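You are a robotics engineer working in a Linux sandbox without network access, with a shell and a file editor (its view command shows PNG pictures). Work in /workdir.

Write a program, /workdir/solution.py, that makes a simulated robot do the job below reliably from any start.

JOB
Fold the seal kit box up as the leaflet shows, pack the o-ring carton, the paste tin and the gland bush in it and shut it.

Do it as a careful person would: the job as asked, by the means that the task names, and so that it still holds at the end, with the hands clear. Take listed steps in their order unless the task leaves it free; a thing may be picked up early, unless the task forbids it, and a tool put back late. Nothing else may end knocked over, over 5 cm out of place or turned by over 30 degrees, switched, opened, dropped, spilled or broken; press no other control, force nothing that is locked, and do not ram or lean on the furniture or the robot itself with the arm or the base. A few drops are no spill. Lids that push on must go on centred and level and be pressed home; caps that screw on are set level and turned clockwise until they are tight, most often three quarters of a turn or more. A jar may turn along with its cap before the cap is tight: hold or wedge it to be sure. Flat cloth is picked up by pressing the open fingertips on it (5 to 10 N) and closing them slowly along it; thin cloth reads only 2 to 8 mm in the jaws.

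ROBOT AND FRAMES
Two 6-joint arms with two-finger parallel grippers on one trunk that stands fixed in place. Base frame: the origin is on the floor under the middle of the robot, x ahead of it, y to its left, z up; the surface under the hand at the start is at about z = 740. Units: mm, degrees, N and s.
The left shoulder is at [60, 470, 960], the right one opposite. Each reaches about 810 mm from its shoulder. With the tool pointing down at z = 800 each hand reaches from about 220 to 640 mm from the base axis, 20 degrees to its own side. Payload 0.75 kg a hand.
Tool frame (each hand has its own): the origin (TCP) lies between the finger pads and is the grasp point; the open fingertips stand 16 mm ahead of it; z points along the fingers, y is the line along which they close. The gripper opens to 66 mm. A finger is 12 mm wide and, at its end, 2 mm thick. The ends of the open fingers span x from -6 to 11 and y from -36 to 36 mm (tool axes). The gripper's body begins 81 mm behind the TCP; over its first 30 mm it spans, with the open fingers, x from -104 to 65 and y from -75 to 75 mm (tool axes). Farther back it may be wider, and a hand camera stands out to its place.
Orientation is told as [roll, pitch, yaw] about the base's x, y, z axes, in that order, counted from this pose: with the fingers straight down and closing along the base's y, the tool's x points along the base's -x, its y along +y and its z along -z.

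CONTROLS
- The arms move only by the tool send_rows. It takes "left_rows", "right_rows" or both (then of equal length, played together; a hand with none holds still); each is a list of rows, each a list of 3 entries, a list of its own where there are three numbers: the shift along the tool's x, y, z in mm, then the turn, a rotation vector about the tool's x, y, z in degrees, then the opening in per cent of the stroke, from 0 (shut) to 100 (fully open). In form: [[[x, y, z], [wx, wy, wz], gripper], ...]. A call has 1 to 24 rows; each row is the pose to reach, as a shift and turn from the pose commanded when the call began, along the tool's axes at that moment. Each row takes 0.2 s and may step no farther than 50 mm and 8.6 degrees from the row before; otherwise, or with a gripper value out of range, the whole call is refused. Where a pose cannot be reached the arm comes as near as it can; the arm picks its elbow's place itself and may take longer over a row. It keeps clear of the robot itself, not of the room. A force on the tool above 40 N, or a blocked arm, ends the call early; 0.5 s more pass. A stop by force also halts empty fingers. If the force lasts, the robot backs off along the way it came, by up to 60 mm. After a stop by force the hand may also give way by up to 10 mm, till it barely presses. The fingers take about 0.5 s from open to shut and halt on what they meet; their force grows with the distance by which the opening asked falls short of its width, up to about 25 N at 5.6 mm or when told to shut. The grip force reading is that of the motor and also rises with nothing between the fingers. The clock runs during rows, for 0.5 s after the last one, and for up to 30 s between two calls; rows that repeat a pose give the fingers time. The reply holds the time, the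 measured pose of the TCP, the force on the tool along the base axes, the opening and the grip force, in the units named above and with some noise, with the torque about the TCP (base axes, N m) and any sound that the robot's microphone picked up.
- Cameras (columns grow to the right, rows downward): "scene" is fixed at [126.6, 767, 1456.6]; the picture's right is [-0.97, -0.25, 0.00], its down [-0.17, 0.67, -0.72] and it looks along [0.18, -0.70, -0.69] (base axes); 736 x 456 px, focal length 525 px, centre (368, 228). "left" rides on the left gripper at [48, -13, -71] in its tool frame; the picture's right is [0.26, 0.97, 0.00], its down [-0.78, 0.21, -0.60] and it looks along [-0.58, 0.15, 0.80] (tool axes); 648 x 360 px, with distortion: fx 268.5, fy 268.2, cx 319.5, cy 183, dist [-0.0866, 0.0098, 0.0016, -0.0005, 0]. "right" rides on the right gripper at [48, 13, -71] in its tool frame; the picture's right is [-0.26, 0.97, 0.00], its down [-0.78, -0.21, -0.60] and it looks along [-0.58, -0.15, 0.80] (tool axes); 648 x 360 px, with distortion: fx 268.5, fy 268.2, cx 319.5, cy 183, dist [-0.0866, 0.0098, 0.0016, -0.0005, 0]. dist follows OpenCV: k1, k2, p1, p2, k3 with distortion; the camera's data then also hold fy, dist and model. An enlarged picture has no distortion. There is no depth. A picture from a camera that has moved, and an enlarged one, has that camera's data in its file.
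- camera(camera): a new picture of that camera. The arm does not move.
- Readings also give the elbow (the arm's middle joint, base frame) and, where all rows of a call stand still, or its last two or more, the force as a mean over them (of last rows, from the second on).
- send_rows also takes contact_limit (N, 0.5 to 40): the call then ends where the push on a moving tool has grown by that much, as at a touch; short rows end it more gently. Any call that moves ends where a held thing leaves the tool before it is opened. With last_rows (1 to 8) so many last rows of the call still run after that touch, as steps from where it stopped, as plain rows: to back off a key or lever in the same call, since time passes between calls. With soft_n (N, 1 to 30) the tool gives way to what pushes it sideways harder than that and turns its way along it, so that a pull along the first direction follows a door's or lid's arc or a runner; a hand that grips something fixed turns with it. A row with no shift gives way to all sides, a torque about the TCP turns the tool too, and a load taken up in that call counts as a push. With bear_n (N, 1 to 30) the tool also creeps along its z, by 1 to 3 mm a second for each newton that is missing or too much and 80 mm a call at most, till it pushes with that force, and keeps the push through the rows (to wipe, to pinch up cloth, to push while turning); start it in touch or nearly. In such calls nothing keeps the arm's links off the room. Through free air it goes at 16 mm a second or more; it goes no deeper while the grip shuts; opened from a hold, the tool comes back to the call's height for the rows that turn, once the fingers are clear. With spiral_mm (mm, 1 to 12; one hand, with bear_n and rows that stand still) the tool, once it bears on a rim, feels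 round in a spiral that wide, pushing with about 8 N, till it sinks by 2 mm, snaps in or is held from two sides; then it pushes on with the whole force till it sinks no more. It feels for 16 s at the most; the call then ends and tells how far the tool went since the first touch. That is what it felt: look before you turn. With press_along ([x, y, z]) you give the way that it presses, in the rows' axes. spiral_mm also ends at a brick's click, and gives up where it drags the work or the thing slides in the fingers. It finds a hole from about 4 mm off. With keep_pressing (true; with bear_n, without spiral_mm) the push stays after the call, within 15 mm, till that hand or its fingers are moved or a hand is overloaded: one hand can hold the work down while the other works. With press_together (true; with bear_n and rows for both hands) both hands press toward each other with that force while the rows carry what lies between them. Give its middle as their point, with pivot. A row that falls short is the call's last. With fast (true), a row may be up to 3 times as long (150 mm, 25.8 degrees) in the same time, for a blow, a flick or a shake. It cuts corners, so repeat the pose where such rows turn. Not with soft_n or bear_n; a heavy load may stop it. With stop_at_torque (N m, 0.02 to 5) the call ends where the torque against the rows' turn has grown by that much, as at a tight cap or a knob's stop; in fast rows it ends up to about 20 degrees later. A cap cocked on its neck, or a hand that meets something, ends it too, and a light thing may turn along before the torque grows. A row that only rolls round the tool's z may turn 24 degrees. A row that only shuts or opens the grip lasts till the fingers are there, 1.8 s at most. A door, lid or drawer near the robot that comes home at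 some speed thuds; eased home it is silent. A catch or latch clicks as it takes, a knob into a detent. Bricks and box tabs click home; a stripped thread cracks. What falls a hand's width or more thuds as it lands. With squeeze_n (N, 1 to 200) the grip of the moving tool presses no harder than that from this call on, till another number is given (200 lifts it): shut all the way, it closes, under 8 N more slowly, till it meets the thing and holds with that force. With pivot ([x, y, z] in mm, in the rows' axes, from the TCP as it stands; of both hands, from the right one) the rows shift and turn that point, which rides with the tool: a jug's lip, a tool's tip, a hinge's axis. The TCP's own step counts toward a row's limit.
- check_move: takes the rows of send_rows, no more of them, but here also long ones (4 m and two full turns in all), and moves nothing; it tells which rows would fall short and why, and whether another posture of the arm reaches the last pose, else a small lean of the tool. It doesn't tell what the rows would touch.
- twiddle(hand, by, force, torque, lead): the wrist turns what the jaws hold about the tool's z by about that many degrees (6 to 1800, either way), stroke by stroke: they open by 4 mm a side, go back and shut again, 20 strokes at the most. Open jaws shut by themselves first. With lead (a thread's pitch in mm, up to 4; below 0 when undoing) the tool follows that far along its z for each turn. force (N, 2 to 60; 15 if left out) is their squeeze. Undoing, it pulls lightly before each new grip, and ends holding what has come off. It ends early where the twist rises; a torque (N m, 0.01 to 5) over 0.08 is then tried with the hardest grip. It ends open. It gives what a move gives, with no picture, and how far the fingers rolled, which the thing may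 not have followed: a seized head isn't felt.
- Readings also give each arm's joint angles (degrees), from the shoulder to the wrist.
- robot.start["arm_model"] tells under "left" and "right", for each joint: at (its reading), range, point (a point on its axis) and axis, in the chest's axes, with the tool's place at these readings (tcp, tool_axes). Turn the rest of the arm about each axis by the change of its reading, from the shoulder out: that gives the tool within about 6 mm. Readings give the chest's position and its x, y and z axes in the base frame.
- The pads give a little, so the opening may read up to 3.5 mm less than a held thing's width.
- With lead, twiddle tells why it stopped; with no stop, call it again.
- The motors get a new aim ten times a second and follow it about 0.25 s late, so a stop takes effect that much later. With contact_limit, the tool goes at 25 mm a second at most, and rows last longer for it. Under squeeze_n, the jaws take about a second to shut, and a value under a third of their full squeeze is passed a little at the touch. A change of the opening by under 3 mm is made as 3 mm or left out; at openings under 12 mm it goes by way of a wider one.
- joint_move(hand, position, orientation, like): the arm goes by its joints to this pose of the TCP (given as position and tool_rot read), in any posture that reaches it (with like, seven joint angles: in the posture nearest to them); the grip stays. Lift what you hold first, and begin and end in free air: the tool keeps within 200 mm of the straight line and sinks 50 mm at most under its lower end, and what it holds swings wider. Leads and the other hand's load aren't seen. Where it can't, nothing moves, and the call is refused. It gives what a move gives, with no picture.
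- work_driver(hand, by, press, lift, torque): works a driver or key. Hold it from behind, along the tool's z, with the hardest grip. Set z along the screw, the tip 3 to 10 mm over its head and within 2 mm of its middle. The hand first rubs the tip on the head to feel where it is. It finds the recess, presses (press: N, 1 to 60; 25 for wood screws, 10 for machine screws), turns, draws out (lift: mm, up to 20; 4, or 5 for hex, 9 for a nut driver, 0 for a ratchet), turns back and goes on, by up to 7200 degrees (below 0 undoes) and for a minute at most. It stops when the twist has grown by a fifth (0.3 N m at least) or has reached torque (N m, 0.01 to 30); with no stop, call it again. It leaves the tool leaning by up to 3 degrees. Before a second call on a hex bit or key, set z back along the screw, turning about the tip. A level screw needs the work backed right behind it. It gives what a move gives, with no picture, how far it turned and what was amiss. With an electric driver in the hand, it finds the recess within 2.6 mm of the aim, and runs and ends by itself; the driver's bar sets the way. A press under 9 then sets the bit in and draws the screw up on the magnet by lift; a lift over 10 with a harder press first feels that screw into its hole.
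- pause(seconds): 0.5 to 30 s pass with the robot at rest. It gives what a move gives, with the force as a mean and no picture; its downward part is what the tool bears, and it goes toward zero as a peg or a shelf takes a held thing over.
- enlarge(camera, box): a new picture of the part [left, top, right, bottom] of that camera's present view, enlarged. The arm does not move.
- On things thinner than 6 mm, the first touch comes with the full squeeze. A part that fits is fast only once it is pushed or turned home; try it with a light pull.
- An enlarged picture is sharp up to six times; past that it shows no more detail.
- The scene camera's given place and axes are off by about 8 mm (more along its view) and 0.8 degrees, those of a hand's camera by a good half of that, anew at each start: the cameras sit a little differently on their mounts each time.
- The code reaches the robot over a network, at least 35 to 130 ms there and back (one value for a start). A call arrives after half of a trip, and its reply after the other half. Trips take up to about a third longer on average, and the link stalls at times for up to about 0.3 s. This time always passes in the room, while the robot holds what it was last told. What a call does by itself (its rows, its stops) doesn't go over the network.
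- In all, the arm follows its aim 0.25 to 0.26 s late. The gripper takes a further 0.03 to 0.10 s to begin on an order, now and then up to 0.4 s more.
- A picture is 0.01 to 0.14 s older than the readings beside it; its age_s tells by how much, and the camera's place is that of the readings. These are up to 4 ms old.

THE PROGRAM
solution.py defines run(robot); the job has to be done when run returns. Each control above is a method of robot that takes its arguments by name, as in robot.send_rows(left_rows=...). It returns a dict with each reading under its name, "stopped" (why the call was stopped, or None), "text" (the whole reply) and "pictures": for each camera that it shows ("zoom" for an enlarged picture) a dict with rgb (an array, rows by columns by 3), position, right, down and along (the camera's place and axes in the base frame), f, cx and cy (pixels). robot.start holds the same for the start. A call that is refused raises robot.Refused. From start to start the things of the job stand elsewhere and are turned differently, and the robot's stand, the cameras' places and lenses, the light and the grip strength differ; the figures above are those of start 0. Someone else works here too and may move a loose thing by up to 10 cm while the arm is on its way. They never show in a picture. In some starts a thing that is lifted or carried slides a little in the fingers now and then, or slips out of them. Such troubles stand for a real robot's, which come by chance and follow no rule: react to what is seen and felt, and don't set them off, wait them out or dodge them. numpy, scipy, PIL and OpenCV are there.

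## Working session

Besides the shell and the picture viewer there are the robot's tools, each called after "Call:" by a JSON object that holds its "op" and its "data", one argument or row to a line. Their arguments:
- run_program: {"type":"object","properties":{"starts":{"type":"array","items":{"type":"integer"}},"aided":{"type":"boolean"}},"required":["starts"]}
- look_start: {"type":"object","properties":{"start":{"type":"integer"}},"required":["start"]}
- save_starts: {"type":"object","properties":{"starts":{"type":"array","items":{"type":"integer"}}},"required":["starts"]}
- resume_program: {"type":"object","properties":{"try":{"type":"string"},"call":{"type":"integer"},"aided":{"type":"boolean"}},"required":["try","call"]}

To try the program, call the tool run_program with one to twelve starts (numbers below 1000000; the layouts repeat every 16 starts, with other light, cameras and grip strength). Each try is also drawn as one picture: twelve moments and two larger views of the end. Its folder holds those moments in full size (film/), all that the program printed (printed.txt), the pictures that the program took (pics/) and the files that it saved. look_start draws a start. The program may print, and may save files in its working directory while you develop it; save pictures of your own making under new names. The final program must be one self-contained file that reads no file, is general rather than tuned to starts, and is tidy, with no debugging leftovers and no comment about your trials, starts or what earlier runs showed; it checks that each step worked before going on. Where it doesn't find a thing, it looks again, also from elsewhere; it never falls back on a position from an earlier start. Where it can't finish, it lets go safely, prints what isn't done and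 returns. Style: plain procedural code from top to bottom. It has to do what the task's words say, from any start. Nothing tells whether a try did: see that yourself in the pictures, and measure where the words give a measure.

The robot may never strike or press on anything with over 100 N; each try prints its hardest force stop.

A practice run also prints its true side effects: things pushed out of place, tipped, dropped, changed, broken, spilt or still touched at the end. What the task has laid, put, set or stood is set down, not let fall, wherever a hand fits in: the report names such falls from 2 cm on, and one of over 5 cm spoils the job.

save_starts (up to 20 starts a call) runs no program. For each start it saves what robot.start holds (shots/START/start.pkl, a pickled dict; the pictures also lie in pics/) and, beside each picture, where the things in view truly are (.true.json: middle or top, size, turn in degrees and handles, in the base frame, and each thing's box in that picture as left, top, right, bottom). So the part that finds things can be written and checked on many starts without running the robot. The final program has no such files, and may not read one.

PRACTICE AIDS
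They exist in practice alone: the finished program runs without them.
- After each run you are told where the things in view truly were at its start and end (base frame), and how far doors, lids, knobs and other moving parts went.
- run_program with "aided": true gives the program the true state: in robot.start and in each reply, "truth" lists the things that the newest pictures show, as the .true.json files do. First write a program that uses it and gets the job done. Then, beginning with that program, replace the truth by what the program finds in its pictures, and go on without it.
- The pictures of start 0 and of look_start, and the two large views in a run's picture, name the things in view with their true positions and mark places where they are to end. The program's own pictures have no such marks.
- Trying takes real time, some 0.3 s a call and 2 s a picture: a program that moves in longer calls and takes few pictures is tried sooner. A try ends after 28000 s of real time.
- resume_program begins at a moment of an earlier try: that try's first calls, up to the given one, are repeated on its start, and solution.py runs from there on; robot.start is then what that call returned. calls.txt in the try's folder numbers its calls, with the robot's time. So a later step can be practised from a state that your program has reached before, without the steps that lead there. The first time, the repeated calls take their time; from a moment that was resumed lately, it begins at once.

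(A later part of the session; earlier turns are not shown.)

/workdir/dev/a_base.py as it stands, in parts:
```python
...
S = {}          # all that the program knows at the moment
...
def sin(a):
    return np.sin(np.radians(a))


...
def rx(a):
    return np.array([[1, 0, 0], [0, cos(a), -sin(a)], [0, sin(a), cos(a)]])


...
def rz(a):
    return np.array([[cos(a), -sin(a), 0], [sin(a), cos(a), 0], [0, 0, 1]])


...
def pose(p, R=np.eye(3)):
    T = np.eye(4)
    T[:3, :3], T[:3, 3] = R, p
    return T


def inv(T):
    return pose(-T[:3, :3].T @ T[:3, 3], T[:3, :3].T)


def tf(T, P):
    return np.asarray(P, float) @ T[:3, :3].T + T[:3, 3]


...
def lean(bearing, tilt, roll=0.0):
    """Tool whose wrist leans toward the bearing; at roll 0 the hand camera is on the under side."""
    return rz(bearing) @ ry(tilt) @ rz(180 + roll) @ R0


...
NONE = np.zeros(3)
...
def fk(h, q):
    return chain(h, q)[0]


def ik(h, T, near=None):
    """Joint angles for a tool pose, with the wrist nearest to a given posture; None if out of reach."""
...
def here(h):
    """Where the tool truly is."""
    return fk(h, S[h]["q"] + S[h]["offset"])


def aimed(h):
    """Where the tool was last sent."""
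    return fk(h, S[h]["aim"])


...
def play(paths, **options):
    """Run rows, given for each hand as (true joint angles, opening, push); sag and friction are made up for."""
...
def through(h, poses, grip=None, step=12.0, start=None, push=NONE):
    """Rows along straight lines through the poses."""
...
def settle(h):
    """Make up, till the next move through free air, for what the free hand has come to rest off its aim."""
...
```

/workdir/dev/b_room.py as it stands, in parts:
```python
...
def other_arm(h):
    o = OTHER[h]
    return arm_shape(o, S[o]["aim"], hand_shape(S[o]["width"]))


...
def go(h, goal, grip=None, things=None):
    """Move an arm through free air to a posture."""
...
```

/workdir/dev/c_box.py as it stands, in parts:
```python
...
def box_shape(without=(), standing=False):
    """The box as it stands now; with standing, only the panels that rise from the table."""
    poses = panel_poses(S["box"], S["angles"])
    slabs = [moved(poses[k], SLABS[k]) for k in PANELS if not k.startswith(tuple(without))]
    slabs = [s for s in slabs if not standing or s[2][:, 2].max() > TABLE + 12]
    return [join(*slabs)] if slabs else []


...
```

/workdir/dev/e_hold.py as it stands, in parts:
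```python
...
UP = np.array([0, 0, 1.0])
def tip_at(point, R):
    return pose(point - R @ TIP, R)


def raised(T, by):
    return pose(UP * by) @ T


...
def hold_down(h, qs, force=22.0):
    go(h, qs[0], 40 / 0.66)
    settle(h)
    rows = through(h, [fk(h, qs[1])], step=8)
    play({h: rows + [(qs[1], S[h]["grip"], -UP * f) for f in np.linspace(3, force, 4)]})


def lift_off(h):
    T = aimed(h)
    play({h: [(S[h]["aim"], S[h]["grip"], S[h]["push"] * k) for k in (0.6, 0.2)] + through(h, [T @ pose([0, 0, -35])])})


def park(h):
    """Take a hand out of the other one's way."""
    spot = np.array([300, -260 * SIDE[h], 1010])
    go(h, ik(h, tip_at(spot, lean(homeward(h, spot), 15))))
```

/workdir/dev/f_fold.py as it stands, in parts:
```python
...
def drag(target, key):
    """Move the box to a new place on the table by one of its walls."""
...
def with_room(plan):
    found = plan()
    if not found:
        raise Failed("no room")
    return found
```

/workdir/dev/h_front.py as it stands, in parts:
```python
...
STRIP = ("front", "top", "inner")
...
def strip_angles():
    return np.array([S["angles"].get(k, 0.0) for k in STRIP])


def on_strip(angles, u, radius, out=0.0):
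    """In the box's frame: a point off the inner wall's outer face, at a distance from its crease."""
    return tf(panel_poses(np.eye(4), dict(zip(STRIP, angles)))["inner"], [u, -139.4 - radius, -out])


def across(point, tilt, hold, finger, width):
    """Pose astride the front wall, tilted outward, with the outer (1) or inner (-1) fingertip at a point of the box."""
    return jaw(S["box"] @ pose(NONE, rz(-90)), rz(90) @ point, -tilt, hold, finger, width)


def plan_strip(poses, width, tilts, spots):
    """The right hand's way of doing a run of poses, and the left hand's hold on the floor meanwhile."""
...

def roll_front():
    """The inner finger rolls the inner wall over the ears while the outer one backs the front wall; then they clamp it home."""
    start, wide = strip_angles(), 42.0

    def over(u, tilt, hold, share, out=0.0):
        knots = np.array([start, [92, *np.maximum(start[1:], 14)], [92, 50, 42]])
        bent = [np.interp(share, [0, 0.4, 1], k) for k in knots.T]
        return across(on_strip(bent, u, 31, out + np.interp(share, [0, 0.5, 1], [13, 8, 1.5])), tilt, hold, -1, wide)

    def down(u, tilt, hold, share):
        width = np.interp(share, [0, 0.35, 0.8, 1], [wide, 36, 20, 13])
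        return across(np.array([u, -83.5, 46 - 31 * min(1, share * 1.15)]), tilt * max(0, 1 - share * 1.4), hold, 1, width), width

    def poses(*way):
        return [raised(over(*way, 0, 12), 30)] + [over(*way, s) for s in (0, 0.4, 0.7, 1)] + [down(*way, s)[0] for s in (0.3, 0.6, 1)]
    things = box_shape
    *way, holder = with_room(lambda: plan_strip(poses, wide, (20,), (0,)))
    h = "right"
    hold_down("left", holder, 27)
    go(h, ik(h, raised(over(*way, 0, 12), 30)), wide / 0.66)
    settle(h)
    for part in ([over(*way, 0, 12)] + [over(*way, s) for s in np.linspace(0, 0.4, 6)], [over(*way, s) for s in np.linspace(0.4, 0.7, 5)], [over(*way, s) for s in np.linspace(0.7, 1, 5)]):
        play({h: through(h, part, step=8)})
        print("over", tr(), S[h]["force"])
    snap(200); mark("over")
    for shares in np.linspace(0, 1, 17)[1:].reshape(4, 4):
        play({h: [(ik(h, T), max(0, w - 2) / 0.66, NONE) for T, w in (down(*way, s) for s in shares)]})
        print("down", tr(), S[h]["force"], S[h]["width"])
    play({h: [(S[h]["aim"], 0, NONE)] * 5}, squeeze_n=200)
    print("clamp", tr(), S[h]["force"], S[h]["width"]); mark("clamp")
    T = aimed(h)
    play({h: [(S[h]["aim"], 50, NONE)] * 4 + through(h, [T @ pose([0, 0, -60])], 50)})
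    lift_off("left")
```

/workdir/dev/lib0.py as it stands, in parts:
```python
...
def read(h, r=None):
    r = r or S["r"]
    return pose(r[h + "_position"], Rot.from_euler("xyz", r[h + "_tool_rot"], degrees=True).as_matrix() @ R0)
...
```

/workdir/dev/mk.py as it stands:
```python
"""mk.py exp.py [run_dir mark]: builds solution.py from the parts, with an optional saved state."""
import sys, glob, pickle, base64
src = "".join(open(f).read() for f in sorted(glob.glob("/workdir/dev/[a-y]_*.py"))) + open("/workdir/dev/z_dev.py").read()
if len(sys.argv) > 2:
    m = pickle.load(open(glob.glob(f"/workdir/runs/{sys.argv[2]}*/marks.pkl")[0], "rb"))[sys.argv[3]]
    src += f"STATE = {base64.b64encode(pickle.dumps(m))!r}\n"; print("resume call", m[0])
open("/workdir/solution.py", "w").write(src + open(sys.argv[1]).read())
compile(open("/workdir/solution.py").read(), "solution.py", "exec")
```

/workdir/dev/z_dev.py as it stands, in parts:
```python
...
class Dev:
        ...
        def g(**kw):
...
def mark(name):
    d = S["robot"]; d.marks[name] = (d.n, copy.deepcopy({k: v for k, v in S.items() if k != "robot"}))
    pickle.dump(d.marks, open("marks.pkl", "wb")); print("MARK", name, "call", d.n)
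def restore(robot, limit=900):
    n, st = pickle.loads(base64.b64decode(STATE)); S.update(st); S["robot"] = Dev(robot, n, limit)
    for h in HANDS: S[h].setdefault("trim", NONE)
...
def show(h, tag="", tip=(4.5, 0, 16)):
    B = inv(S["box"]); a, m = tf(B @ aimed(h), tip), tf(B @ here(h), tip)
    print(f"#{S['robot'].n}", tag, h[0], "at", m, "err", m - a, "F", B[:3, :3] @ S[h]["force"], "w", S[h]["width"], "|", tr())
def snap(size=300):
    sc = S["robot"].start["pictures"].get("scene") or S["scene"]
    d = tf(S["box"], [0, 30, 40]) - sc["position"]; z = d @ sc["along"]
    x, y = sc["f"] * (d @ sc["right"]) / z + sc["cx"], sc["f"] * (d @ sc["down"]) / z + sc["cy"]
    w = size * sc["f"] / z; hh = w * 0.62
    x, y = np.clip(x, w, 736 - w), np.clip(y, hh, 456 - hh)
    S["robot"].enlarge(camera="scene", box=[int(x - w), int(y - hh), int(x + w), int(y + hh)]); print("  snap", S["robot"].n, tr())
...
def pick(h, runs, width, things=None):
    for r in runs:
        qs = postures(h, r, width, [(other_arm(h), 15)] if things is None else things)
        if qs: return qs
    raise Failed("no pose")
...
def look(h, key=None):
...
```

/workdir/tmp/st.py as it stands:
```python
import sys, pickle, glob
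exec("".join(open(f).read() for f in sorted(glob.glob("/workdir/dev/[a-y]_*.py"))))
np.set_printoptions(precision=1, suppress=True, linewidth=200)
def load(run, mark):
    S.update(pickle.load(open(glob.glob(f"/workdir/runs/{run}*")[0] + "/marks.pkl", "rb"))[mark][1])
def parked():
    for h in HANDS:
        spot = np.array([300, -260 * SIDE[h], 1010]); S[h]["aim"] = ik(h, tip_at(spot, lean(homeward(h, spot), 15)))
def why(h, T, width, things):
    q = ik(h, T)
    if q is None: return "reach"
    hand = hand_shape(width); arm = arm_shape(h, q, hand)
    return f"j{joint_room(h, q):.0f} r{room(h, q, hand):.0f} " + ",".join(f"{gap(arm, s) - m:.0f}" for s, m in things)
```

```bash
cd /workdir; python3 - <<'E'
s=open('dev/h_front.py').read()
old=s[s.index("def roll_front"):]
new='''def roll_front():
    """The inner finger rolls the inner wall over the ears while the outer one backs the front wall; then they clamp it home."""
    start, wide = strip_angles(), 42.0

    def over(u, tilt, hold, share, out=0.0):
        knots = np.array([start, [92, *np.maximum(start[1:], 14)], [92, 50, 42]])
        bent = [np.interp(share, [0, 0.4, 1], k) for k in knots.T]
        return across(on_strip(bent, u, 29, out + np.interp(share, [0, 0.5, 1], [13, 8, 1.5])), tilt, hold, -1, wide)

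    def down(u, tilt, hold, stage):
        width, height, lean_by, force = (np.interp(stage, range(5), k) for k in (
            [wide, 21, 21, 20, 14], [56, 55, 42, 26, 18], [1, 1, 0.7, 0.25, 0], [3, 10, 17, 9, 2]))
        T = across(np.array([u, -81, height - width * sin(tilt * lean_by)]), tilt * lean_by, hold, 1, width)
        return T, width, force

    def poses(*way):
        return [raised(over(*way, 0, 12), 30)] + [over(*way, s) for s in (0, 0.4, 0.7, 1)] + [down(*way, s)[0] for s in range(1, 5)]
    *way, holder = with_room(lambda: plan_strip(poses, wide, (24,), (0,)))
    h = "right"
    hold_down("left", holder, 27)
    go(h, ik(h, raised(over(*way, 0, 12), 30)), wide / 0.66)
    settle(h)
    play({h: through(h, [over(*way, 0, 12)] + [over(*way, s) for s in np.linspace(0, 1, 14)], step=8)})
    show(h, "over"); mark("over")
    for stages in np.linspace(0, 4, 25)[1:].reshape(8, 3):
        play({h: [(ik(h, T), (w - 1) / 0.66, -UP * f) for T, w, f in (down(*way, s) for s in stages)]})
        show(h, "down")
    play({h: [(S[h]["aim"], 0, NONE)] * 5}, squeeze_n=200)
    show(h, "clamp"); mark("clamp")
    T = aimed(h)
    play({h: [(S[h]["aim"], 50, NONE)] * 4 + through(h, [T @ pose([0, 0, -60])], 50)})
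    lift_off("left")
'''
s=s.replace(old,new)
open('dev/h_front.py','w').write(s)
E
cat > dev/x28.py <<'E'
def run(robot):
    restore(robot, 900)
    park("left"); park("right")
    roll_front(); look("right", "inner"); mark("rolled"); snap()
E
python3 dev/mk.py dev/x28.py 046 placed2; timeout 200 python3 dev/fake.py 12 2>&1 | tail -2
```

```text
resume call 220
  snap 239  box [312.0, 55.0, 741.0] -3.0 t0
calls 19
```

Call:
{"op": "resume_program", "data": {
  "try": "046_start12",
  "call": 220,
  "aided": true
}}

```text
start 12: the program ran to its end; ended at 619 s after 21 calls; force stops 0; side effects: none; picture: runs/048_start12/film.png
truly, at the start (base frame, mm): seal kit box middle [312.0, 55.0, 741.0], turned -3.0 degrees; o-ring carton middle [492.0, -113.0, 750.0], turned -86.0 degrees; seal kit box inside top [312.0, 57.0, 743.0], turned -3.0 degrees; paste tin middle [343.0, -240.0, 749.0], turned -52.0 degrees; gland bush middle [261.0, -166.0, 750.0], turned -93.0 degrees; jack ram middle [432.0, -407.0, 820.0], turned -90.0 degrees; seal kit box inner wall middle [302.0, -109.0, 741.0], turned to -0.0 degrees (shut 90.0, open 0.0); seal kit box wall top middle [304.0, -81.0, 741.0], turned to -0.0 degrees (shut 90.0, open 0.0); wiper ring middle [344.0, -409.0, 769.0], turned -90.0 degrees; seal kit box right front ear middle [417.0, -58.0, 741.0], turned to -0.0 degrees (shut 90.0, open 0.0); seal kit box front wall middle [306.0, -52.0, 741.0], turned to -0.0 degrees (shut 90.0, open 0.0); seal kit box left side middle [200.0, 62.0, 741.0], turned to -0.0 degrees (shut 90.0, open 0.0); seal kit box back wall middle [318.0, 162.0, 741.0], turned to -0.0 degrees (shut 90.0, open 0.0); oil tank middle [512.0, -417.0, 808.0],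 turned -90.0 degrees; seal kit box left front ear middle [194.0, -46.0, 741.0], turned to -0.0 degrees (shut 90.0, open 0.0); seal kit box left back ear middle [206.0, 168.0, 741.0], turned to 0.0 degrees (shut 90.0, open 0.0)
truly, at the end (base frame, mm): seal kit box middle [358.0, 108.0, 742.0], turned -1.0 degrees; o-ring carton middle [492.0, -113.0, 750.0], turned -86.0 degrees; seal kit box inside top [358.0, 110.0, 743.0], turned -1.0 degrees; paste tin middle [343.0, -240.0, 749.0], turned -52.0 degrees; gland bush middle [261.0, -166.0, 750.0], turned -93.0 degrees; seal kit box right back ear middle [420.0, 195.0, 768.0], turned to 71.5 degrees (shut 90.0, open 0.0); seal kit box back wall middle [360.0, 216.0, 741.0], turned to -0.0 degrees (shut 90.0, open 0.0); seal kit box right side middle [445.0, 107.0, 767.0], turned to 88.4 degrees (shut 90.0, open 0.0); seal kit box left back ear middle [301.0, 189.0, 768.0], turned to 88.0 degrees (shut 90.0, open 0.0); seal kit box inner wall middle [356.0, 17.0, 800.0], turned to 71.0 degrees (shut 90.0, open 0.0); seal kit box left side middle [271.0, 110.0, 767.0], turned to 88.6 degrees (shut 90.0, open 0.0); seal kit box right front ear middle [414.0, 29.0, 768.0], turned to 88.8 degrees (shut 90.0, open 0.0); seal kit box wall top middle [356.0, -5.0, 785.0], turned to 29.4 degrees (shut 90.0, open 0.0); seal kit box front wall middle [356.0, 11.0, 762.0], turned to 52.0 degrees (shut 90.0, open 0.0); seal kit box left front ear middle [298.0, 31.0, 768.0], turned to 88.9 degrees (shut 90.0, open 0.0); seal kit box lid middle [362.0, 318.0, 741.0], turned to 0.0 degrees (shut 90.0, open 0.0)
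truly, parts that move: seal kit box inner wall turns from 90 (shut) to 0 (open) degrees: -0 at the start, -0 to 122.3 on the way, 71 at the end; seal kit box wall top turns from 90 (shut) to 0 (open) degrees: -0 at the start, -0.3 to 58 on the way, 29.4 at the end; seal kit box right front ear turns from 90 (shut) to 0 (open) degrees: -0 at the start, -0 to 96.9 on the way, 88.8 at the end; seal kit box front wall turns from 90 (shut) to 0 (open) degrees: -0 at the start, -1 to 90.5 on the way, 52 at the end; seal kit box left side turns from 90 (shut) to 0 (open) degrees: -0 at the start, -0 to 89 on the way, 88.6 at the end; seal kit box back wall turns from 90 (shut) to 0 (open) degrees: -0 at the start, -0.3 to 0.3 on the way, -0 at the end; seal kit box left front ear turns from 90 (shut) to 0 (open) degrees: -0 at the start, -0 to 90.2 on the way, 88.9 at the end; seal kit box left back ear turns from 90 (shut) to 0 (open) degrees: 0 at the start, 0 to 88.4 on the way, 88 at the end
r=46.7 nearB=88.2 nearF=90.1 near=88.7 farB=87.3 farF=90.1 far=87.8 top=39.2 box [362.0, 104.0, 741.0] 0.0 t0
MARK over call 227
#228 down r at [  9.3 -70.   50.5] err [ 5.2 -2.6 -0.4] F [2.5 2.8 5.8] w 31.6 | front=90.1 inner=60.9 nearB=88.2 nearF=90.2 near=88.5 farB=87.3 farF=90.0 far=87.7 top=42.0 box [362.0, 104.0, 741.0] 0.0 t0
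#229 down r at [  8.2 -78.2  46.3] err [ 4.2 -6.  -6.2] F [4.8 7.8 2.4] w 19.8 | front=85.7 inner=88.0 nearB=88.2 nearF=89.2 near=88.4 farB=87.3 farF=89.2 far=87.6 top=48.6 box [362.0, 104.0, 741.0] 0.0 t0
#230 down r at [  0.1 -77.2  31.5] err [ -3.9  -5.3 -15.2] F [ 0.4 -1.   3.9] w 18.9 | front=88.9 inner=110.0 nearB=88.2 nearF=89.5 near=88.4 farB=87.3 farF=89.5 far=88.3 top=51.8 box [362.0, 104.0, 741.0] 0.0 t0
#231 down r at [ -6.7 -77.4  17.4] err [-10.8  -5.9 -23.4] F [-1.3 -2.5  3.8] w 18.9 | front=90.3 inner=121.3 nearB=88.2 nearF=89.8 near=88.4 farB=87.3 farF=89.8 far=88.3 top=50.5 box [362.0, 104.0, 741.0] 0.0 t0
#232 down r at [ -6.8 -76.8  13.6] err [-10.9  -5.4 -20.3] F [-3.5 -6.2  4.5] w 18.5 | front=90.1 inner=120.3 nearB=88.2 nearF=89.7 near=88.4 farB=87.3 farF=89.7 far=88.3 top=50.1 box [362.0, 104.0, 741.0] 0.0 t0
#233 down r at [ -4.9 -74.   12.2] err [ -9.   -2.8 -14.8] F [-3.2 -7.3  5. ] w 18.5 | front=89.9 inner=120.0 nearB=88.2 nearF=89.6 near=88.4 farB=87.3 farF=89.6 far=88.3 top=47.8 box [362.0, 104.0, 741.0] 0.0 t0
#234 down r at [ -4.9 -74.6  11.7] err [ -9.   -2.  -11.8] F [-4.6 -9.7  2. ] w 16.1 | front=90.4 inner=122.3 nearB=88.2 nearF=89.9 near=88.4 farB=87.3 farF=89.8 far=88.3 top=47.8 box [362.0, 104.0, 741.0] 0.0 t0
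stopped: stopped in row 3 (right hand): the held thing left the tool; the commanded pose is now the measured one
#235 down r at [ -4.1 -75.9  12.4] err [0. 0. 0.] F [1.  1.2 0.3] w 13.7 | front=90.3 inner=120.7 nearB=88.2 nearF=89.9 near=88.5 farB=87.3 farF=89.9 far=88.4 top=52.9 box [362.0, 104.0, 741.0] 0.0 t0
#236 clamp r at [ -3.6 -77.5  12. ] err [ 0.5 -1.6 -0.4] F [2.  5.7 1.6] w 8.1 | front=90.5 inner=121.4 nearB=88.2 nearF=90.0 near=88.6 farB=87.3 farF=90.0 far=88.5 top=58.0 box [363.0, 105.0, 741.0] 0.0 t0
MARK clamp call 236
look 240 box [357.7 108.2] -0.9 {'near': 88.6, 'near front ear': 88.9, 'far front ear': 88.8, 'near back ear': 88.0, 'front': 52.0, 'top': 29.4, 'inner': 71.0, 'far': 88.4, 'far back ear': 71.5}
MARK rolled call 240
  snap 241 front=52.0 inner=71.0 nearB=88.0 nearF=88.9 near=88.6 farB=71.5 farF=88.8 far=88.4 top=29.4 box [358.0, 108.0, 742.0] -1.0 t0
```

```bash
cd /workdir; cut -c1-260 runs/048_start12/printed.txt | sed -E 's/ (nearB|farB|near|far)=[0-9.]+//g; s/ box \[.*//' | head -20
```

```text
#227 over r at [  8.6 -65.2  56. ] err [ 4.5 -0.1  5.1] F [-2.9 -9.5  6.2] w 42.0 | front=90.5 inner=46.7 nearF=90.1 farF=90.1 top=39.2
MARK over call 227
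#228 down r at [  9.3 -70.   50.5] err [ 5.2 -2.6 -0.4] F [2.5 2.8 5.8] w 31.6 | front=90.1 inner=60.9 nearF=90.2 farF=90.0 top=42.0
#229 down r at [  8.2 -78.2  46.3] err [ 4.2 -6.  -6.2] F [4.8 7.8 2.4] w 19.8 | front=85.7 inner=88.0 nearF=89.2 farF=89.2 top=48.6
#230 down r at [  0.1 -77.2  31.5] err [ -3.9  -5.3 -15.2] F [ 0.4 -1.   3.9] w 18.9 | front=88.9 inner=110.0 nearF=89.5 farF=89.5 top=51.8
#231 down r at [ -6.7 -77.4  17.4] err [-10.8  -5.9 -23.4] F [-1.3 -2.5  3.8] w 18.9 | front=90.3 inner=121.3 nearF=89.8 farF=89.8 top=50.5
#232 down r at [ -6.8 -76.8  13.6] err [-10.9  -5.4 -20.3] F [-3.5 -6.2  4.5] w 18.5 | front=90.1 inner=120.3 nearF=89.7 farF=89.7 top=50.1
#233 down r at [ -4.9 -74.   12.2] err [ -9.   -2.8 -14.8] F [-3.2 -7.3  5. ] w 18.5 | front=89.9 inner=120.0 nearF=89.6 farF=89.6 top=47.8
#234 down r at [ -4.9 -74.6  11.7] err [ -9.   -2.  -11.8] F [-4.6 -9.7  2. ] w 16.1 | front=90.4 inner=122.3 nearF=89.9 farF=89.8 top=47.8
stopped: stopped in row 3 (right hand): the held thing left the tool; the commanded pose is now the measured one
#235 down r at [ -4.1 -75.9  12.4] err [0. 0. 0.] F [1.  1.2 0.3] w 13.7 | front=90.3 inner=120.7 nearF=89.9 farF=89.9 top=52.9
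#236 clamp r at [ -3.6 -77.5  12. ] err [ 0.5 -1.6 -0.4] F [2.  5.7 1.6] w 8.1 | front=90.5 inner=121.4 nearF=90.0 farF=90.0 top=58.0
MARK clamp call 236
look 240
MARK rolled call 240
  snap 241 front=52.0 inner=71.0 nearF=88.9 farF=88.8 top=29.4
```

```bash
cd /workdir; cat > dev/x29.py <<'E'
def run(robot):
    restore(robot, 900); h = "left"
    lift_off("left")
    play({"right": [(S["right"]["aim"], 11 / .66, NONE)] * 4}); show("right", "loose")
    S["angles"].update(front=90, top=55, inner=120)
    runs = []
    for tilt in (10, 20, 30, 38):
        for u in (45, 55, 65, 72):
            for b in (90, 60, 30, 0):
                for roll in (0, 90, -90, 45, -45, 180):
                    T = tip_at(tf(S["box"], [u, -76.5, 60]), lean(b, tilt, roll))
                    runs.append([raised(T, 25), T])
    qs = pick(h, runs, 0, [(other_arm(h), 3)] + [(s, 1) for s in box_shape(STRIP, True)])
    print(inv(S["box"]) @ fk(h, qs[1]))
    go(h, qs[0], 0, [(other_arm(h), 5)] + [(s, 6) for s in box_shape()]); settle(h)
    play({h: through(h, [fk(h, qs[1])], step=6)}); show(h, "on")
    for f in (4, 8, 12, 16, 20, 24, 28):
        play({h: [(qs[1], 0, -UP * f)] * 3}); show(h, f"f{f}")
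    snap(150)
    play({"right": [(S["right"]["aim"], 0, NONE)] * 5}); show("right", "clamp")
    lift_off(h); park(h)
    h = "right"; T = aimed(h)
    play({h: [(S[h]["aim"], 50, NONE)] * 4 + through(h, [T @ pose([0, 0, -60])], 50)})
    look(h, "inner"); mark("done"); snap(150)
E
python3 dev/mk.py dev/x29.py 048 clamp; timeout 200 python3 dev/fake.py 12 2>&1 | cut -c1-100 | head -8
```

```text
resume call 236
#238 loose r at [ -4.1 -75.9  12.4] err [0. 0. 0.] F [-1.1 -0.3 -0.3] w 10.999999999999998 |  box [3
[[  0.3   1.   -0.2  46.4]
 [  1.   -0.3  -0.1 -79.4]
 [ -0.1  -0.1  -1.   77.3]
 [  0.    0.    0.    1. ]]
#241 on l at [ 45.2 -76.4  61. ] err [0. 0. 0.] F [0.3 0.5 0.3] w 2.0 |  box [312.0, 55.0, 741.0] -3
#242 f4 l at [ 45.2 -76.4  61. ] err [0. 0. 0.] F [0.3 0.5 0.3] w 2.0 |  box [312.0, 55.0, 741.0] -3
#243 f8 l at [ 45.2 -76.4  61. ] err [0. 0. 0.] F [0.3 0.5 0.3] w 2.0 |  box [312.0, 55.0, 741.0] -3
```

Call:
{"op": "resume_program", "data": {
  "try": "048_start12",
  "call": 236,
  "aided": true
}}

```text
start 12: the program crashed; ended at 618 s after 3 calls; force stops 0; side effects: kit box front is still touched; kit box inner is still touched; picture: runs/049_start12/film.png
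truly, at the start (base frame, mm): seal kit box middle [312.0, 55.0, 741.0], turned -3.0 degrees; o-ring carton middle [492.0, -113.0, 750.0], turned -86.0 degrees; seal kit box inside top [312.0, 57.0, 743.0], turned -3.0 degrees; paste tin middle [343.0, -240.0, 749.0], turned -52.0 degrees; gland bush middle [261.0, -166.0, 750.0], turned -93.0 degrees; jack ram middle [432.0, -407.0, 820.0], turned -90.0 degrees; seal kit box inner wall middle [302.0, -109.0, 741.0], turned to -0.0 degrees (shut 90.0, open 0.0); seal kit box wall top middle [304.0, -81.0, 741.0], turned to -0.0 degrees (shut 90.0, open 0.0); wiper ring middle [344.0, -409.0, 769.0], turned -90.0 degrees; seal kit box right front ear middle [417.0, -58.0, 741.0], turned to -0.0 degrees (shut 90.0, open 0.0); seal kit box front wall middle [306.0, -52.0, 741.0], turned to -0.0 degrees (shut 90.0, open 0.0); seal kit box left side middle [200.0, 62.0, 741.0], turned to -0.0 degrees (shut 90.0, open 0.0); seal kit box back wall middle [318.0, 162.0, 741.0], turned to -0.0 degrees (shut 90.0, open 0.0); oil tank middle [512.0, -417.0, 808.0], turned -90.0 degrees; seal kit box left front ear middle [194.0, -46.0, 741.0], turned to -0.0 degrees (shut 90.0, open 0.0); seal kit box left back ear middle [206.0, 168.0, 741.0], turned to 0.0 degrees (shut 90.0, open 0.0)
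truly, at the end (base frame, mm): seal kit box middle [362.0, 102.0, 742.0], turned 1.0 degrees; o-ring carton middle [492.0, -113.0, 750.0], turned -86.0 degrees; seal kit box inside top [362.0, 104.0, 743.0], turned 1.0 degrees; paste tin middle [343.0, -240.0, 749.0], turned -52.0 degrees; gland bush middle [261.0, -166.0, 750.0], turned -93.0 degrees; seal kit box front wall middle [363.0, 21.0, 767.0], turned to 90.2 degrees (shut 90.0, open 0.0); seal kit box inner wall middle [363.0, 30.0, 772.0], turned to 119.2 degrees (shut 90.0, open 0.0); seal kit box wall top middle [363.0, 24.0, 795.0], turned to 53.6 degrees (shut 90.0, open 0.0); seal kit box left front ear middle [305.0, 23.0, 768.0], turned to 89.7 degrees (shut 90.0, open 0.0); seal kit box right back ear middle [419.0, 183.0, 768.0], turned to 87.2 degrees (shut 90.0, open 0.0); seal kit box right side middle [449.0, 104.0, 767.0], turned to 88.5 degrees (shut 90.0, open 0.0); seal kit box right front ear middle [421.0, 25.0, 768.0], turned to 89.7 degrees (shut 90.0, open 0.0); seal kit box back wall middle [360.0, 210.0, 741.0], turned to -0.0 degrees (shut 90.0, open 0.0); seal kit box left side middle [275.0, 101.0, 767.0], turned to 88.7 degrees (shut 90.0, open 0.0); seal kit box left back ear middle [302.0, 181.0, 768.0], turned to 88.0 degrees (shut 90.0, open 0.0); seal kit box lid middle [359.0, 312.0, 741.0], turned to 0.0 degrees (shut 90.0, open 0.0)
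truly, parts that move: seal kit box inner wall turns from 90 (shut) to 0 (open) degrees: -0 at the start, -0 to 122.3 on the way, 119.2 at the end; seal kit box wall top turns from 90 (shut) to 0 (open) degrees: -0 at the start, -0 to 58.5 on the way, 53.6 at the end; seal kit box right front ear turns from 90 (shut) to 0 (open) degrees: -0 at the start, -0 to 90.1 on the way, 89.7 at the end; seal kit box front wall turns from 90 (shut) to 0 (open) degrees: -0 at the start, -0 to 90.5 on the way, 90.2 at the end; seal kit box left side turns from 90 (shut) to 0 (open) degrees: -0 at the start, -0 to 88.7 on the way, 88.7 at the end; seal kit box back wall turns from 90 (shut) to 0 (open) degrees: -0 at the start, -0 to 0.1 on the way, -0 at the end; seal kit box left front ear turns from 90 (shut) to 0 (open) degrees: -0 at the start, -0 to 90.2 on the way, 89.7 at the end; seal kit box left back ear turns from 90 (shut) to 0 (open) degrees: 0 at the start, 0 to 88.2 on the way, 88 at the end
#238 loose r at [ -2.9 -76.7  12.2] err [ 1.2 -0.8 -0.2] F [1.4 1.1 0.2] w 11.4 | front=90.5 inner=121.3 nearB=88.1 nearF=90.0 near=88.6 farB=87.3 farF=90.0 far=88.5 top=54.9 box [362.0, 104.0, 742.0] 1.0 t0
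[[  0.3   1.   -0.2  46.4]
 [  1.   -0.3  -0.1 -79.4]
 [ -0.1  -0.1  -1.   77.3]
 [  0.    0.    0.    1. ]]
stopped: stopped in row 4 (right hand): the held thing left the tool; the commanded pose is now the measured one
Traceback (most recent call last):
  File "solution.py", line 986, in run
    go(h, qs[0], 0, [(other_arm(h), 5)] + [(s, 6) for s in box_shape()]); settle(h)
    ~~^^^^^^^^^^^^^^^^^^^^^^^^^^^^^^^^^^^^^^^^^^^^^^^^^^^^^^^^^^^^^^^^^^
  File "solution.py", line 392, in go
    raise Failed(f"the {h} hand met something on its way")
<run_path>.Failed: the left hand met something on its way
```

```bash
cd /workdir; cut -c1-260 runs/049_start12/printed.txt | sed -E 's/ (nearB|farB)=[0-9.]+//g; s/ box \[.*//' | head -24; ls runs/049_start12/pics/*.png
```

```text
#238 loose r at [ -2.9 -76.7  12.2] err [ 1.2 -0.8 -0.2] F [1.4 1.1 0.2] w 11.4 | front=90.5 inner=121.3 nearF=90.0 near=88.6 farF=90.0 far=88.5 top=54.9
[[  0.3   1.   -0.2  46.4]
 [  1.   -0.3  -0.1 -79.4]
 [ -0.1  -0.1  -1.   77.3]
 [  0.    0.    0.    1. ]]
stopped: stopped in row 4 (right hand): the held thing left the tool; the commanded pose is now the measured one
Traceback (most recent call last):
  File "solution.py", line 986, in run
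    go(h, qs[0], 0, [(other_arm(h), 5)] + [(s, 6) for s in box_shape()]); settle(h)
    ~~^^^^^^^^^^^^^^^^^^^^^^^^^^^^^^^^^^^^^^^^^^^^^^^^^^^^^^^^^^^^^^^^^^
  File "solution.py", line 392, in go
    raise Failed(f"the {h} hand met something on its way")
<run_path>.Failed: the left hand met something on its wayls: cannot access 'runs/049_start12/pics/*.png': No such file or directory
```

```bash
cd /workdir; python3 - <<'E'
s=open('dev/h_front.py').read()
old=s[s.index("def roll_front"):]
new='''def roll_front():
    """The inner finger rolls the inner wall over the ears while the outer one backs the front wall; then they clamp it home."""
    start, wide = strip_angles(), 34.0
    knots = np.array([start, [91, *start[1:] + 5], [91, 45, start[2] + 14], [91, 90, start[2] + 20]])

    def over(u, tilt, hold, stage, out=0.0):
        bent = [np.interp(stage, range(4), k) for k in knots.T]
        return across(on_strip(bent, u, 12, out + np.interp(stage, [0, 0.8, 1, 2], [16, 6, 4, 2])), tilt, hold, -1, wide)

    def down(u, tilt, hold, stage):
        width, height, lean_by = (np.interp(stage, range(4), k) for k in ([wide - 4, 21, 20, 15], [45, 38, 26, 18], [1, 0.8, 0.3, 0]))
        return across(np.array([u, np.interp(stage, [0, 1], [-90, -81]), height - width * sin(tilt * lean_by)]), tilt * lean_by, hold, 1, width), width

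    def poses(*way):
        return [raised(over(*way, 0, 12), 45)] + [over(*way, s) for s in range(4)] + [down(*way, s)[0] for s in range(4)]
    *way, holder = with_room(lambda: plan_strip(poses, wide, (24,), (0,)))
    h = "right"
    hold_down("left", holder, 28)
    go(h, ik(h, raised(over(*way, 0, 12), 45)), wide / 0.66)
    settle(h)
    play({h: through(h, [over(*way, 0, 12)] + [over(*way, s) for s in np.linspace(0, 1, 8)], step=8)})
    finger = [4.5, -way[2][0] * wide / 2, 16]
    show(h, "over", finger); mark("over")
    for stage, force in zip((1.2, 1.5, 1.8, 2.1, 2.4, 2.7, 3, 3, 3, 3), (6, 9, 11, 12, 13, 14, 16, 19, 22, 25)):
        push = S["box"][:3, :3] @ rx(np.interp(stage, [1, 2, 3], [45, 18, 5])) @ (-UP * force)
        play({h: [(ik(h, over(*way, stage)), wide / 0.66, push)] * 2})
        show(h, f"f{force}", finger)
        if tf(inv(S["box"]) @ here(h), finger)[2] < 46:
            break
    for stages in np.linspace(0, 3, 13)[1:].reshape(4, 3):
        play({h: [(ik(h, T), (w - 1) / 0.66, -UP * np.interp(s, [0, 1, 3], [force * 0.7, 6, 3])) for s in stages for T, w in [down(*way, s)]]})
        show(h, "down")
    play({h: [(S[h]["aim"], 0, NONE)] * 5}, squeeze_n=200)
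    show(h, "clamp"); mark("clamp")
    T = aimed(h)
    play({h: [(S[h]["aim"], 50, NONE)] * 4 + through(h, [T @ pose([0, 0, -60])], 50)})
    lift_off("left")
'''
s=s.replace(old,new)
open('dev/h_front.py','w').write(s)
E
python3 dev/mk.py dev/x28.py 046 placed2; timeout 200 python3 dev/fake.py 12 2>&1 | tail -2
cat > tmp/p.sh <<'E'
#!/bin/bash
# p.sh RUN [names to drop] : compact view of a run's prints
sed -E "s/ (${2:-zzz})=[-0-9.]+//g; s/ box \[([-0-9.]+), ([-0-9.]+), [-0-9.]+\]/ @\1,\2/" /workdir/runs/$1_*/printed.txt | cut -c1-${3:-220}
E
chmod +x tmp/p.sh
```

```text
resume call 220
    raise Failed("no room")
Failed: no room
```

Call:
{"op": "resume_program", "data": {
  "try": "046_start12",
  "call": 220,
  "aided": true
}}

```text
start 12: the program crashed; ended at 579 s after 2 calls; force stops 0; side effects: none; picture: runs/050_start12/film.png
truly, at the start (base frame, mm): seal kit box middle [312.0, 55.0, 741.0], turned -3.0 degrees; o-ring carton middle [492.0, -113.0, 750.0], turned -86.0 degrees; seal kit box inside top [312.0, 57.0, 743.0], turned -3.0 degrees; paste tin middle [343.0, -240.0, 749.0], turned -52.0 degrees; gland bush middle [261.0, -166.0, 750.0], turned -93.0 degrees; jack ram middle [432.0, -407.0, 820.0], turned -90.0 degrees; seal kit box inner wall middle [302.0, -109.0, 741.0], turned to -0.0 degrees (shut 90.0, open 0.0); seal kit box wall top middle [304.0, -81.0, 741.0], turned to -0.0 degrees (shut 90.0, open 0.0); wiper ring middle [344.0, -409.0, 769.0], turned -90.0 degrees; seal kit box right front ear middle [417.0, -58.0, 741.0], turned to -0.0 degrees (shut 90.0, open 0.0); seal kit box front wall middle [306.0, -52.0, 741.0], turned to -0.0 degrees (shut 90.0, open 0.0); seal kit box left side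 middle [200.0, 62.0, 741.0], turned to -0.0 degrees (shut 90.0, open 0.0); seal kit box back wall middle [318.0, 162.0, 741.0], turned to -0.0 degrees (shut 90.0, open 0.0); oil tank middle [512.0, -417.0, 808.0], turned -90.0 degrees; seal kit box left front ear middle [194.0, -46.0, 741.0], turned to -0.0 degrees (shut 90.0, open 0.0); seal kit box left back ear middle [206.0, 168.0, 741.0], turned to 0.0 degrees (shut 90.0, open 0.0)
truly, at the end (base frame, mm): seal kit box middle [362.0, 104.0, 742.0], turned 0.0 degrees; o-ring carton middle [492.0, -113.0, 750.0], turned -86.0 degrees; seal kit box inside top [362.0, 106.0, 743.0], turned 0.0 degrees; paste tin middle [343.0, -240.0, 749.0], turned -52.0 degrees; gland bush middle [261.0, -166.0, 750.0], turned -93.0 degrees; seal kit box left back ear middle [304.0, 183.0, 768.0], turned to 88.2 degrees (shut 90.0, open 0.0); jack ram middle [432.0, -407.0, 820.0], turned -90.0 degrees; seal kit box left lid wing middle [260.0, 316.0, 742.0], turned to 0.2 degrees (shut 90.0, open 0.0); seal kit box right back ear middle [421.0, 183.0, 768.0], turned to 88.2 degrees (shut 90.0, open 0.0); seal kit box back wall middle [362.0, 211.0, 742.0], turned to -0.0 degrees (shut 90.0, open 0.0); seal kit box lid middle [362.0, 313.0, 742.0], turned to 0.0 degrees (shut 90.0, open 0.0); wiper ring middle [344.0, -409.0, 769.0], turned -90.0 degrees; seal kit box left side middle [275.0, 104.0, 767.0], turned to 88.7 degrees (shut 90.0, open 0.0); seal kit box lid flap middle [362.0, 411.0, 742.0], turned to -0.0 degrees (shut 90.0, open 0.0); seal kit box inner wall middle [363.0, -23.0, 809.0], turned to 20.5 degrees (shut 90.0, open 0.0); seal kit box right lid wing middle [464.0, 317.0, 742.0], turned to 0.3 degrees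 (shut 90.0, open 0.0)
truly, parts that move: seal kit box inner wall turns from 90 (shut) to 0 (open) degrees: -0 at the start, -0 to 20.5 on the way, 20.5 at the end; seal kit box wall top turns from 90 (shut) to 0 (open) degrees: -0 at the start, -0 to 1.4 on the way, 1.4 at the end; seal kit box right front ear turns from 90 (shut) to 0 (open) degrees: -0 at the start, -0 to 88.7 on the way, 88.7 at the end; seal kit box front wall turns from 90 (shut) to 0 (open) degrees: -0 at the start, -0 to 49.5 on the way, 49.5 at the end; seal kit box left side turns from 90 (shut) to 0 (open) degrees: -0 at the start, -0 to 88.7 on the way, 88.7 at the end; seal kit box back wall turns from 90 (shut) to 0 (open) degrees: -0 at the start, -0 to -0 on the way, -0 at the end; seal kit box left front ear turns from 90 (shut) to 0 (open) degrees: -0 at the start, -0 to 88.9 on the way, 88.9 at the end; seal kit box left back ear turns from 90 (shut) to 0 (open) degrees: 0 at the start, 0 to 88.2 on the way, 88.2 at the end
Traceback (most recent call last):
  File "solution.py", line 980, in run
    roll_front(); look("right", "inner"); mark("rolled"); snap()
    ~~~~~~~~~~^^
  File "solution.py", line 862, in roll_front
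    *way, holder = with_room(lambda: plan_strip(poses, wide, (24,), (0,)))
                   ~~~~~~~~~^^^^^^^^^^^^^^^^^^^^^^^^^^^^^^^^^^^^^^^^^^^^^^
  File "solution.py", line 695, in with_room
    raise Failed("no room")
<run_path>.Failed: no room
```

```bash
cd /workdir; tmp/p.sh 050 'nearB|farB|nearF|farF' | head -24
```

```text
Traceback (most recent call last):
  File "solution.py", line 980, in run
    roll_front(); look("right", "inner"); mark("rolled"); snap()
    ~~~~~~~~~~^^
  File "solution.py", line 862, in roll_front
    *way, holder = with_room(lambda: plan_strip(poses, wide, (24,), (0,)))
                   ~~~~~~~~~^^^^^^^^^^^^^^^^^^^^^^^^^^^^^^^^^^^^^^^^^^^^^^
  File "solution.py", line 695, in with_room
    raise Failed("no room")
<run_path>.Failed: no room
```

```bash
cd /workdir; cat > tmp/w2.py <<'E'
exec(open("/workdir/tmp/st.py").read())
import time
load("046", "placed2"); parked(); S["items"] = {}
class Got(Exception): pass
def with_room(plan):
    raise Got(plan())
for yaw in (-15, 0, 15, 30):
    for y in (-40, 0, 40, 80, 120):
        row = []
        for x in (290, 330, 370, 410, 450):
            S["box"] = pose([x, y, 740], rz(yaw))
            try: roll_front()
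            except Got as g: f = g.args[0]; row.append(str(f[2]) if f else "-")
        print(yaw, y, [f"{r:9}" for r in row])
E
timeout 280 python3 tmp/w2.py
```

```text
-15 -40 ['-        ', '(1, 0)   ', '(1, 0)   ', '(1, 0)   ', '(1, -14) ']
-15 0 ['-        ', '(1, -26) ', '(1, 0)   ', '(1, -14) ', '(1, -14) ']
-15 40 ['-        ', '(1, 0)   ', '(1, -14) ', '(1, -14) ', '-        ']
-15 80 ['(1, 0)   ', '(1, -14) ', '(1, -14) ', '-        ', '(1, 14)  ']
-15 120 ['(1, 0)   ', '(1, -14) ', '-        ', '-        ', '-        ']
0 -40 ['(-1, 0)  ', '(-1, -26)', '(-1, 0)  ', '(-1, -26)', '(-1, 0)  ']
0 0 ['-        ', '-        ', '(-1, -26)', '(1, 0)   ', '(1, 0)   ']
0 40 ['-        ', '(1, -26) ', '-        ', '-        ', '(1, 0)   ']
0 80 ['-        ', '-        ', '-        ', '-        ', '-        ']
0 120 ['-        ', '(-1, 26) ', '(1, 26)  ', '-        ', '-        ']
15 -40 ['(-1, 0)  ', '(-1, 0)  ', '(-1, 0)  ', '(-1, 0)  ', '(-1, 0)  ']
15 0 ['(-1, 0)  ', '(-1, 0)  ', '(-1, 0)  ', '(-1, 0)  ', '(-1, 0)  ']
15 40 ['(-1, 14) ', '(-1, 0)  ', '(-1, 0)  ', '(-1, 0)  ', '(-1, 14) ']
15 80 ['(-1, 14) ', '(1, 0)   ', '(1, 0)   ', '(1, 14)  ', '(1, 14)  ']
15 120 ['(-1, 14) ', '(1, 0)   ', '(1, 14)  ', '-        ', '-        ']
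30 -40 ['(-1, 0)  ', '(-1, 0)  ', '(-1, 0)  ', '(-1, 0)  ', '(-1, 0)  ']
30 0 ['(-1, 0)  ', '(-1, 0)  ', '(-1, 0)  ', '(-1, 0)  ', '(-1, 0)  ']
30 40 ['(-1, 0)  ', '(-1, 0)  ', '(-1, 0)  ', '(-1, 14) ', '(-1, 14) ']
30 80 ['(-1, 0)  ', '(-1, 0)  ', '(-1, 14) ', '(-1, 14) ', '(-1, 26) ']
30 120 ['(-1, 14) ', '(-1, 14) ', '(-1, 14) ', '(-1, 26) ', '-        ']
```

```bash
cd /workdir; cat > dev/x28.py <<'E'
def run(robot):
    restore(robot, 900)
    park("left")
    drag(pose([345, 60, 740], rz(20)), "far"); mark("placed3")
    park("left"); park("right")
    roll_front(); look("right", "inner"); mark("rolled"); snap()
E
python3 dev/mk.py dev/x28.py 046 placed2; timeout 200 python3 dev/fake.py 12 2>&1 | tail -4
```

```text
resume call 220
MARK clamp call 249
MARK rolled call 252
  snap 253  box [312.0, 55.0, 741.0] -3.0 t0
calls 33
```

Call:
{"op": "resume_program", "data": {
  "try": "046_start12",
  "call": 220,
  "aided": true
}}

```text
start 12: the program ran to its end; ended at 632 s after 34 calls; force stops 0; side effects: none; picture: runs/051_start12/film.png
truly, at the start (base frame, mm): seal kit box middle [312.0, 55.0, 741.0], turned -3.0 degrees; o-ring carton middle [492.0, -113.0, 750.0], turned -86.0 degrees; seal kit box inside top [312.0, 57.0, 743.0], turned -3.0 degrees; paste tin middle [343.0, -240.0, 749.0], turned -52.0 degrees; gland bush middle [261.0, -166.0, 750.0], turned -93.0 degrees; jack ram middle [432.0, -407.0, 820.0], turned -90.0 degrees; seal kit box inner wall middle [302.0, -109.0, 741.0], turned to -0.0 degrees (shut 90.0, open 0.0); seal kit box wall top middle [304.0, -81.0, 741.0], turned to -0.0 degrees (shut 90.0, open 0.0); wiper ring middle [344.0, -409.0, 769.0], turned -90.0 degrees; seal kit box right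 front ear middle [417.0, -58.0, 741.0], turned to -0.0 degrees (shut 90.0, open 0.0); seal kit box front wall middle [306.0, -52.0, 741.0], turned to -0.0 degrees (shut 90.0, open 0.0); seal kit box left side middle [200.0, 62.0, 741.0], turned to -0.0 degrees (shut 90.0, open 0.0); seal kit box back wall middle [318.0, 162.0, 741.0], turned to -0.0 degrees (shut 90.0, open 0.0); oil tank middle [512.0, -417.0, 808.0], turned -90.0 degrees; seal kit box left front ear middle [194.0, -46.0, 741.0], turned to -0.0 degrees (shut 90.0, open 0.0); seal kit box left back ear middle [206.0, 168.0, 741.0], turned to 0.0 degrees (shut 90.0, open 0.0)
truly, at the end (base frame, mm): seal kit box middle [347.0, 60.0, 742.0], turned 21.0 degrees; o-ring carton middle [492.0, -113.0, 750.0], turned -86.0 degrees; seal kit box inside top [347.0, 62.0, 743.0], turned 21.0 degrees; paste tin middle [343.0, -240.0, 749.0], turned -52.0 degrees; gland bush middle [261.0, -166.0, 750.0], turned -93.0 degrees; seal kit box left back ear middle [265.0, 114.0, 767.0], turned to 88.1 degrees (shut 90.0, open 0.0); seal kit box back wall middle [310.0, 161.0, 742.0], turned to -0.0 degrees (shut 90.0, open 0.0); seal kit box right back ear middle [374.0, 155.0, 768.0], turned to 88.1 degrees (shut 90.0, open 0.0); seal kit box left side middle [266.0, 30.0, 767.0], turned to 90.0 degrees (shut 90.0, open 0.0); seal kit box right side middle [429.0, 91.0, 767.0], turned to 88.9 degrees (shut 90.0, open 0.0); seal kit box inner wall middle [379.0, -25.0, 804.0], turned to 34.5 degrees (shut 90.0, open 0.0); seal kit box lid middle [274.0, 256.0, 741.0], turned to -0.0 degrees (shut 90.0, open 0.0); seal kit box left front ear middle [321.0, -34.0, 767.0], turned to 89.0 degrees (shut 90.0, open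 0.0); seal kit box wall top middle [387.0, -45.0, 785.0], turned to 55.8 degrees (shut 90.0, open 0.0); seal kit box right front ear middle [429.0, 7.0, 768.0], turned to 88.8 degrees (shut 90.0, open 0.0); seal kit box front wall middle [382.0, -31.0, 762.0], turned to 51.9 degrees (shut 90.0, open 0.0)
truly, parts that move: seal kit box inner wall turns from 90 (shut) to 0 (open) degrees: -0 at the start, -0 to 64.1 on the way, 34.5 at the end; seal kit box wall top turns from 90 (shut) to 0 (open) degrees: -0 at the start, -0 to 97.2 on the way, 55.8 at the end; seal kit box right front ear turns from 90 (shut) to 0 (open) degrees: -0 at the start, -0 to 90.1 on the way, 88.8 at the end; seal kit box front wall turns from 90 (shut) to 0 (open) degrees: -0 at the start, -0 to 90.6 on the way, 51.9 at the end; seal kit box left side turns from 90 (shut) to 0 (open) degrees: -0 at the start, -0 to 90 on the way, 90 at the end; seal kit box back wall turns from 90 (shut) to 0 (open) degrees: -0 at the start, -0.1 to 0.2 on the way, -0 at the end; seal kit box left front ear turns from 90 (shut) to 0 (open) degrees: -0 at the start, -0 to 90.1 on the way, 89 at the end; seal kit box left back ear turns from 90 (shut) to 0 (open) degrees: 0 at the start, 0 to 88.2 on the way, 88.1 at the end
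 [-6.5 -9.   8.9] w 33.8 | front=90.6 inner=38.1 nearB=88.2 nearF=90.1 near=88.7 farB=88.2 farF=90.1 far=87.5 top=13.8 box [344.0, 62.0, 741.0] 20.0 t0
#241 f11 r at [  2.5 -68.7  63.9] err [ 2.5 -2.4 -1.7] F [-4.  -7.4 10.3] w 34.1 | front=90.5 inner=42.1 nearB=88.2 nearF=90.1 near=88.7 farB=88.2 farF=90.1 far=87.5 top=30.4 box [344.0, 62.0, 741.0] 20.0 t0
#242 f12 r at [  2.3 -66.1  58.7] err [ 2.3 -2.5 -2.6] F [-0.8 -4.  10.8] w 34.3 | front=90.5 inner=40.9 nearB=88.2 nearF=90.1 near=88.7 farB=88.2 farF=90.1 far=87.6 top=53.4 box [344.0, 62.0, 741.0] 20.0 t0
#243 f13 r at [ -0.7 -62.   50.4] err [-0.7 -0.1 -6.3] F [ 0.8 -1.1  6.5] w 34.5 | front=87.7 inner=38.4 nearB=88.2 nearF=89.4 near=88.7 farB=88.2 farF=89.4 far=88.7 top=80.1 box [344.0, 62.0, 741.0] 20.0 t0
#244 f14 r at [ -5.8 -60.   41. ] err [ -5.8   1.6 -10.8] F [1.2 1.  7.5] w 34.6 | front=87.3 inner=45.4 nearB=88.2 nearF=89.4 near=89.5 farB=88.2 farF=89.4 far=89.5 top=89.0 box [344.0, 62.0, 741.0] 20.0 t0
stopped: stopped in row 3 (right hand): the held thing left the tool; the commanded pose is now the measured one
#245 down r at [ -6.4 -72.6  30.2] err [0. 0. 0.] F [1.3 0.9 0.4] w 21.7 | front=88.6 inner=54.2 nearB=88.2 nearF=89.5 near=90.0 farB=88.2 farF=89.5 far=90.0 top=97.0 box [344.0, 62.0, 741.0] 20.0 t0
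#246 down r at [ -3.2 -72.6  27.2] err [-3.2 -1.6 -2.5] F [-9.9 -6.3  8.7] w 19.2 | front=88.8 inner=62.1 nearB=88.2 nearF=89.5 near=90.0 farB=88.2 farF=89.5 far=90.0 top=97.2 box [345.0, 63.0, 741.0] 20.0 t0
#247 down r at [ -0.7 -71.   25.2] err [-0.7  0.6  2.1] F [-10.4  -6.5  10.4] w 19.2 | front=88.8 inner=62.2 nearB=88.2 nearF=89.5 near=90.0 farB=88.2 farF=89.5 far=90.0 top=97.2 box [346.0, 64.0, 741.0] 21.0 t0
#248 down r at [  0.6 -70.4  24.7] err [0.6 3.1 6.7] F [-9.9 -8.4 11.2] w 19.5 | front=88.8 inner=62.6 nearB=88.2 nearF=89.5 near=90.0 farB=88.2 farF=89.5 far=90.0 top=96.9 box [347.0, 65.0, 741.0] 21.0 t0
#249 clamp r at [  1.3 -70.   25.2] err [1.3 3.5 7.2] F [4.5 3.1 1. ] w 19.2 | front=88.8 inner=64.1 nearB=88.2 nearF=89.5 near=90.0 farB=88.2 farF=89.5 far=90.0 top=95.8 box [347.0, 65.0, 742.0] 21.0 t0
MARK clamp call 249
look 253 box [347.3  60.2] 20.5 {'near': 90.0, 'near front ear': 89.0, 'far front ear': 88.8, 'near back ear': 88.1, 'front': 51.9, 'top': 55.8, 'inner': 34.5, 'far': 88.9, 'far back ear': 88.1}
MARK rolled call 253
  snap 254 front=51.9 inner=34.5 nearB=88.1 nearF=89.0 near=90.0 farB=88.1 farF=88.8 far=88.9 top=55.8 box [347.0, 60.0, 742.0] 21.0 t0
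```

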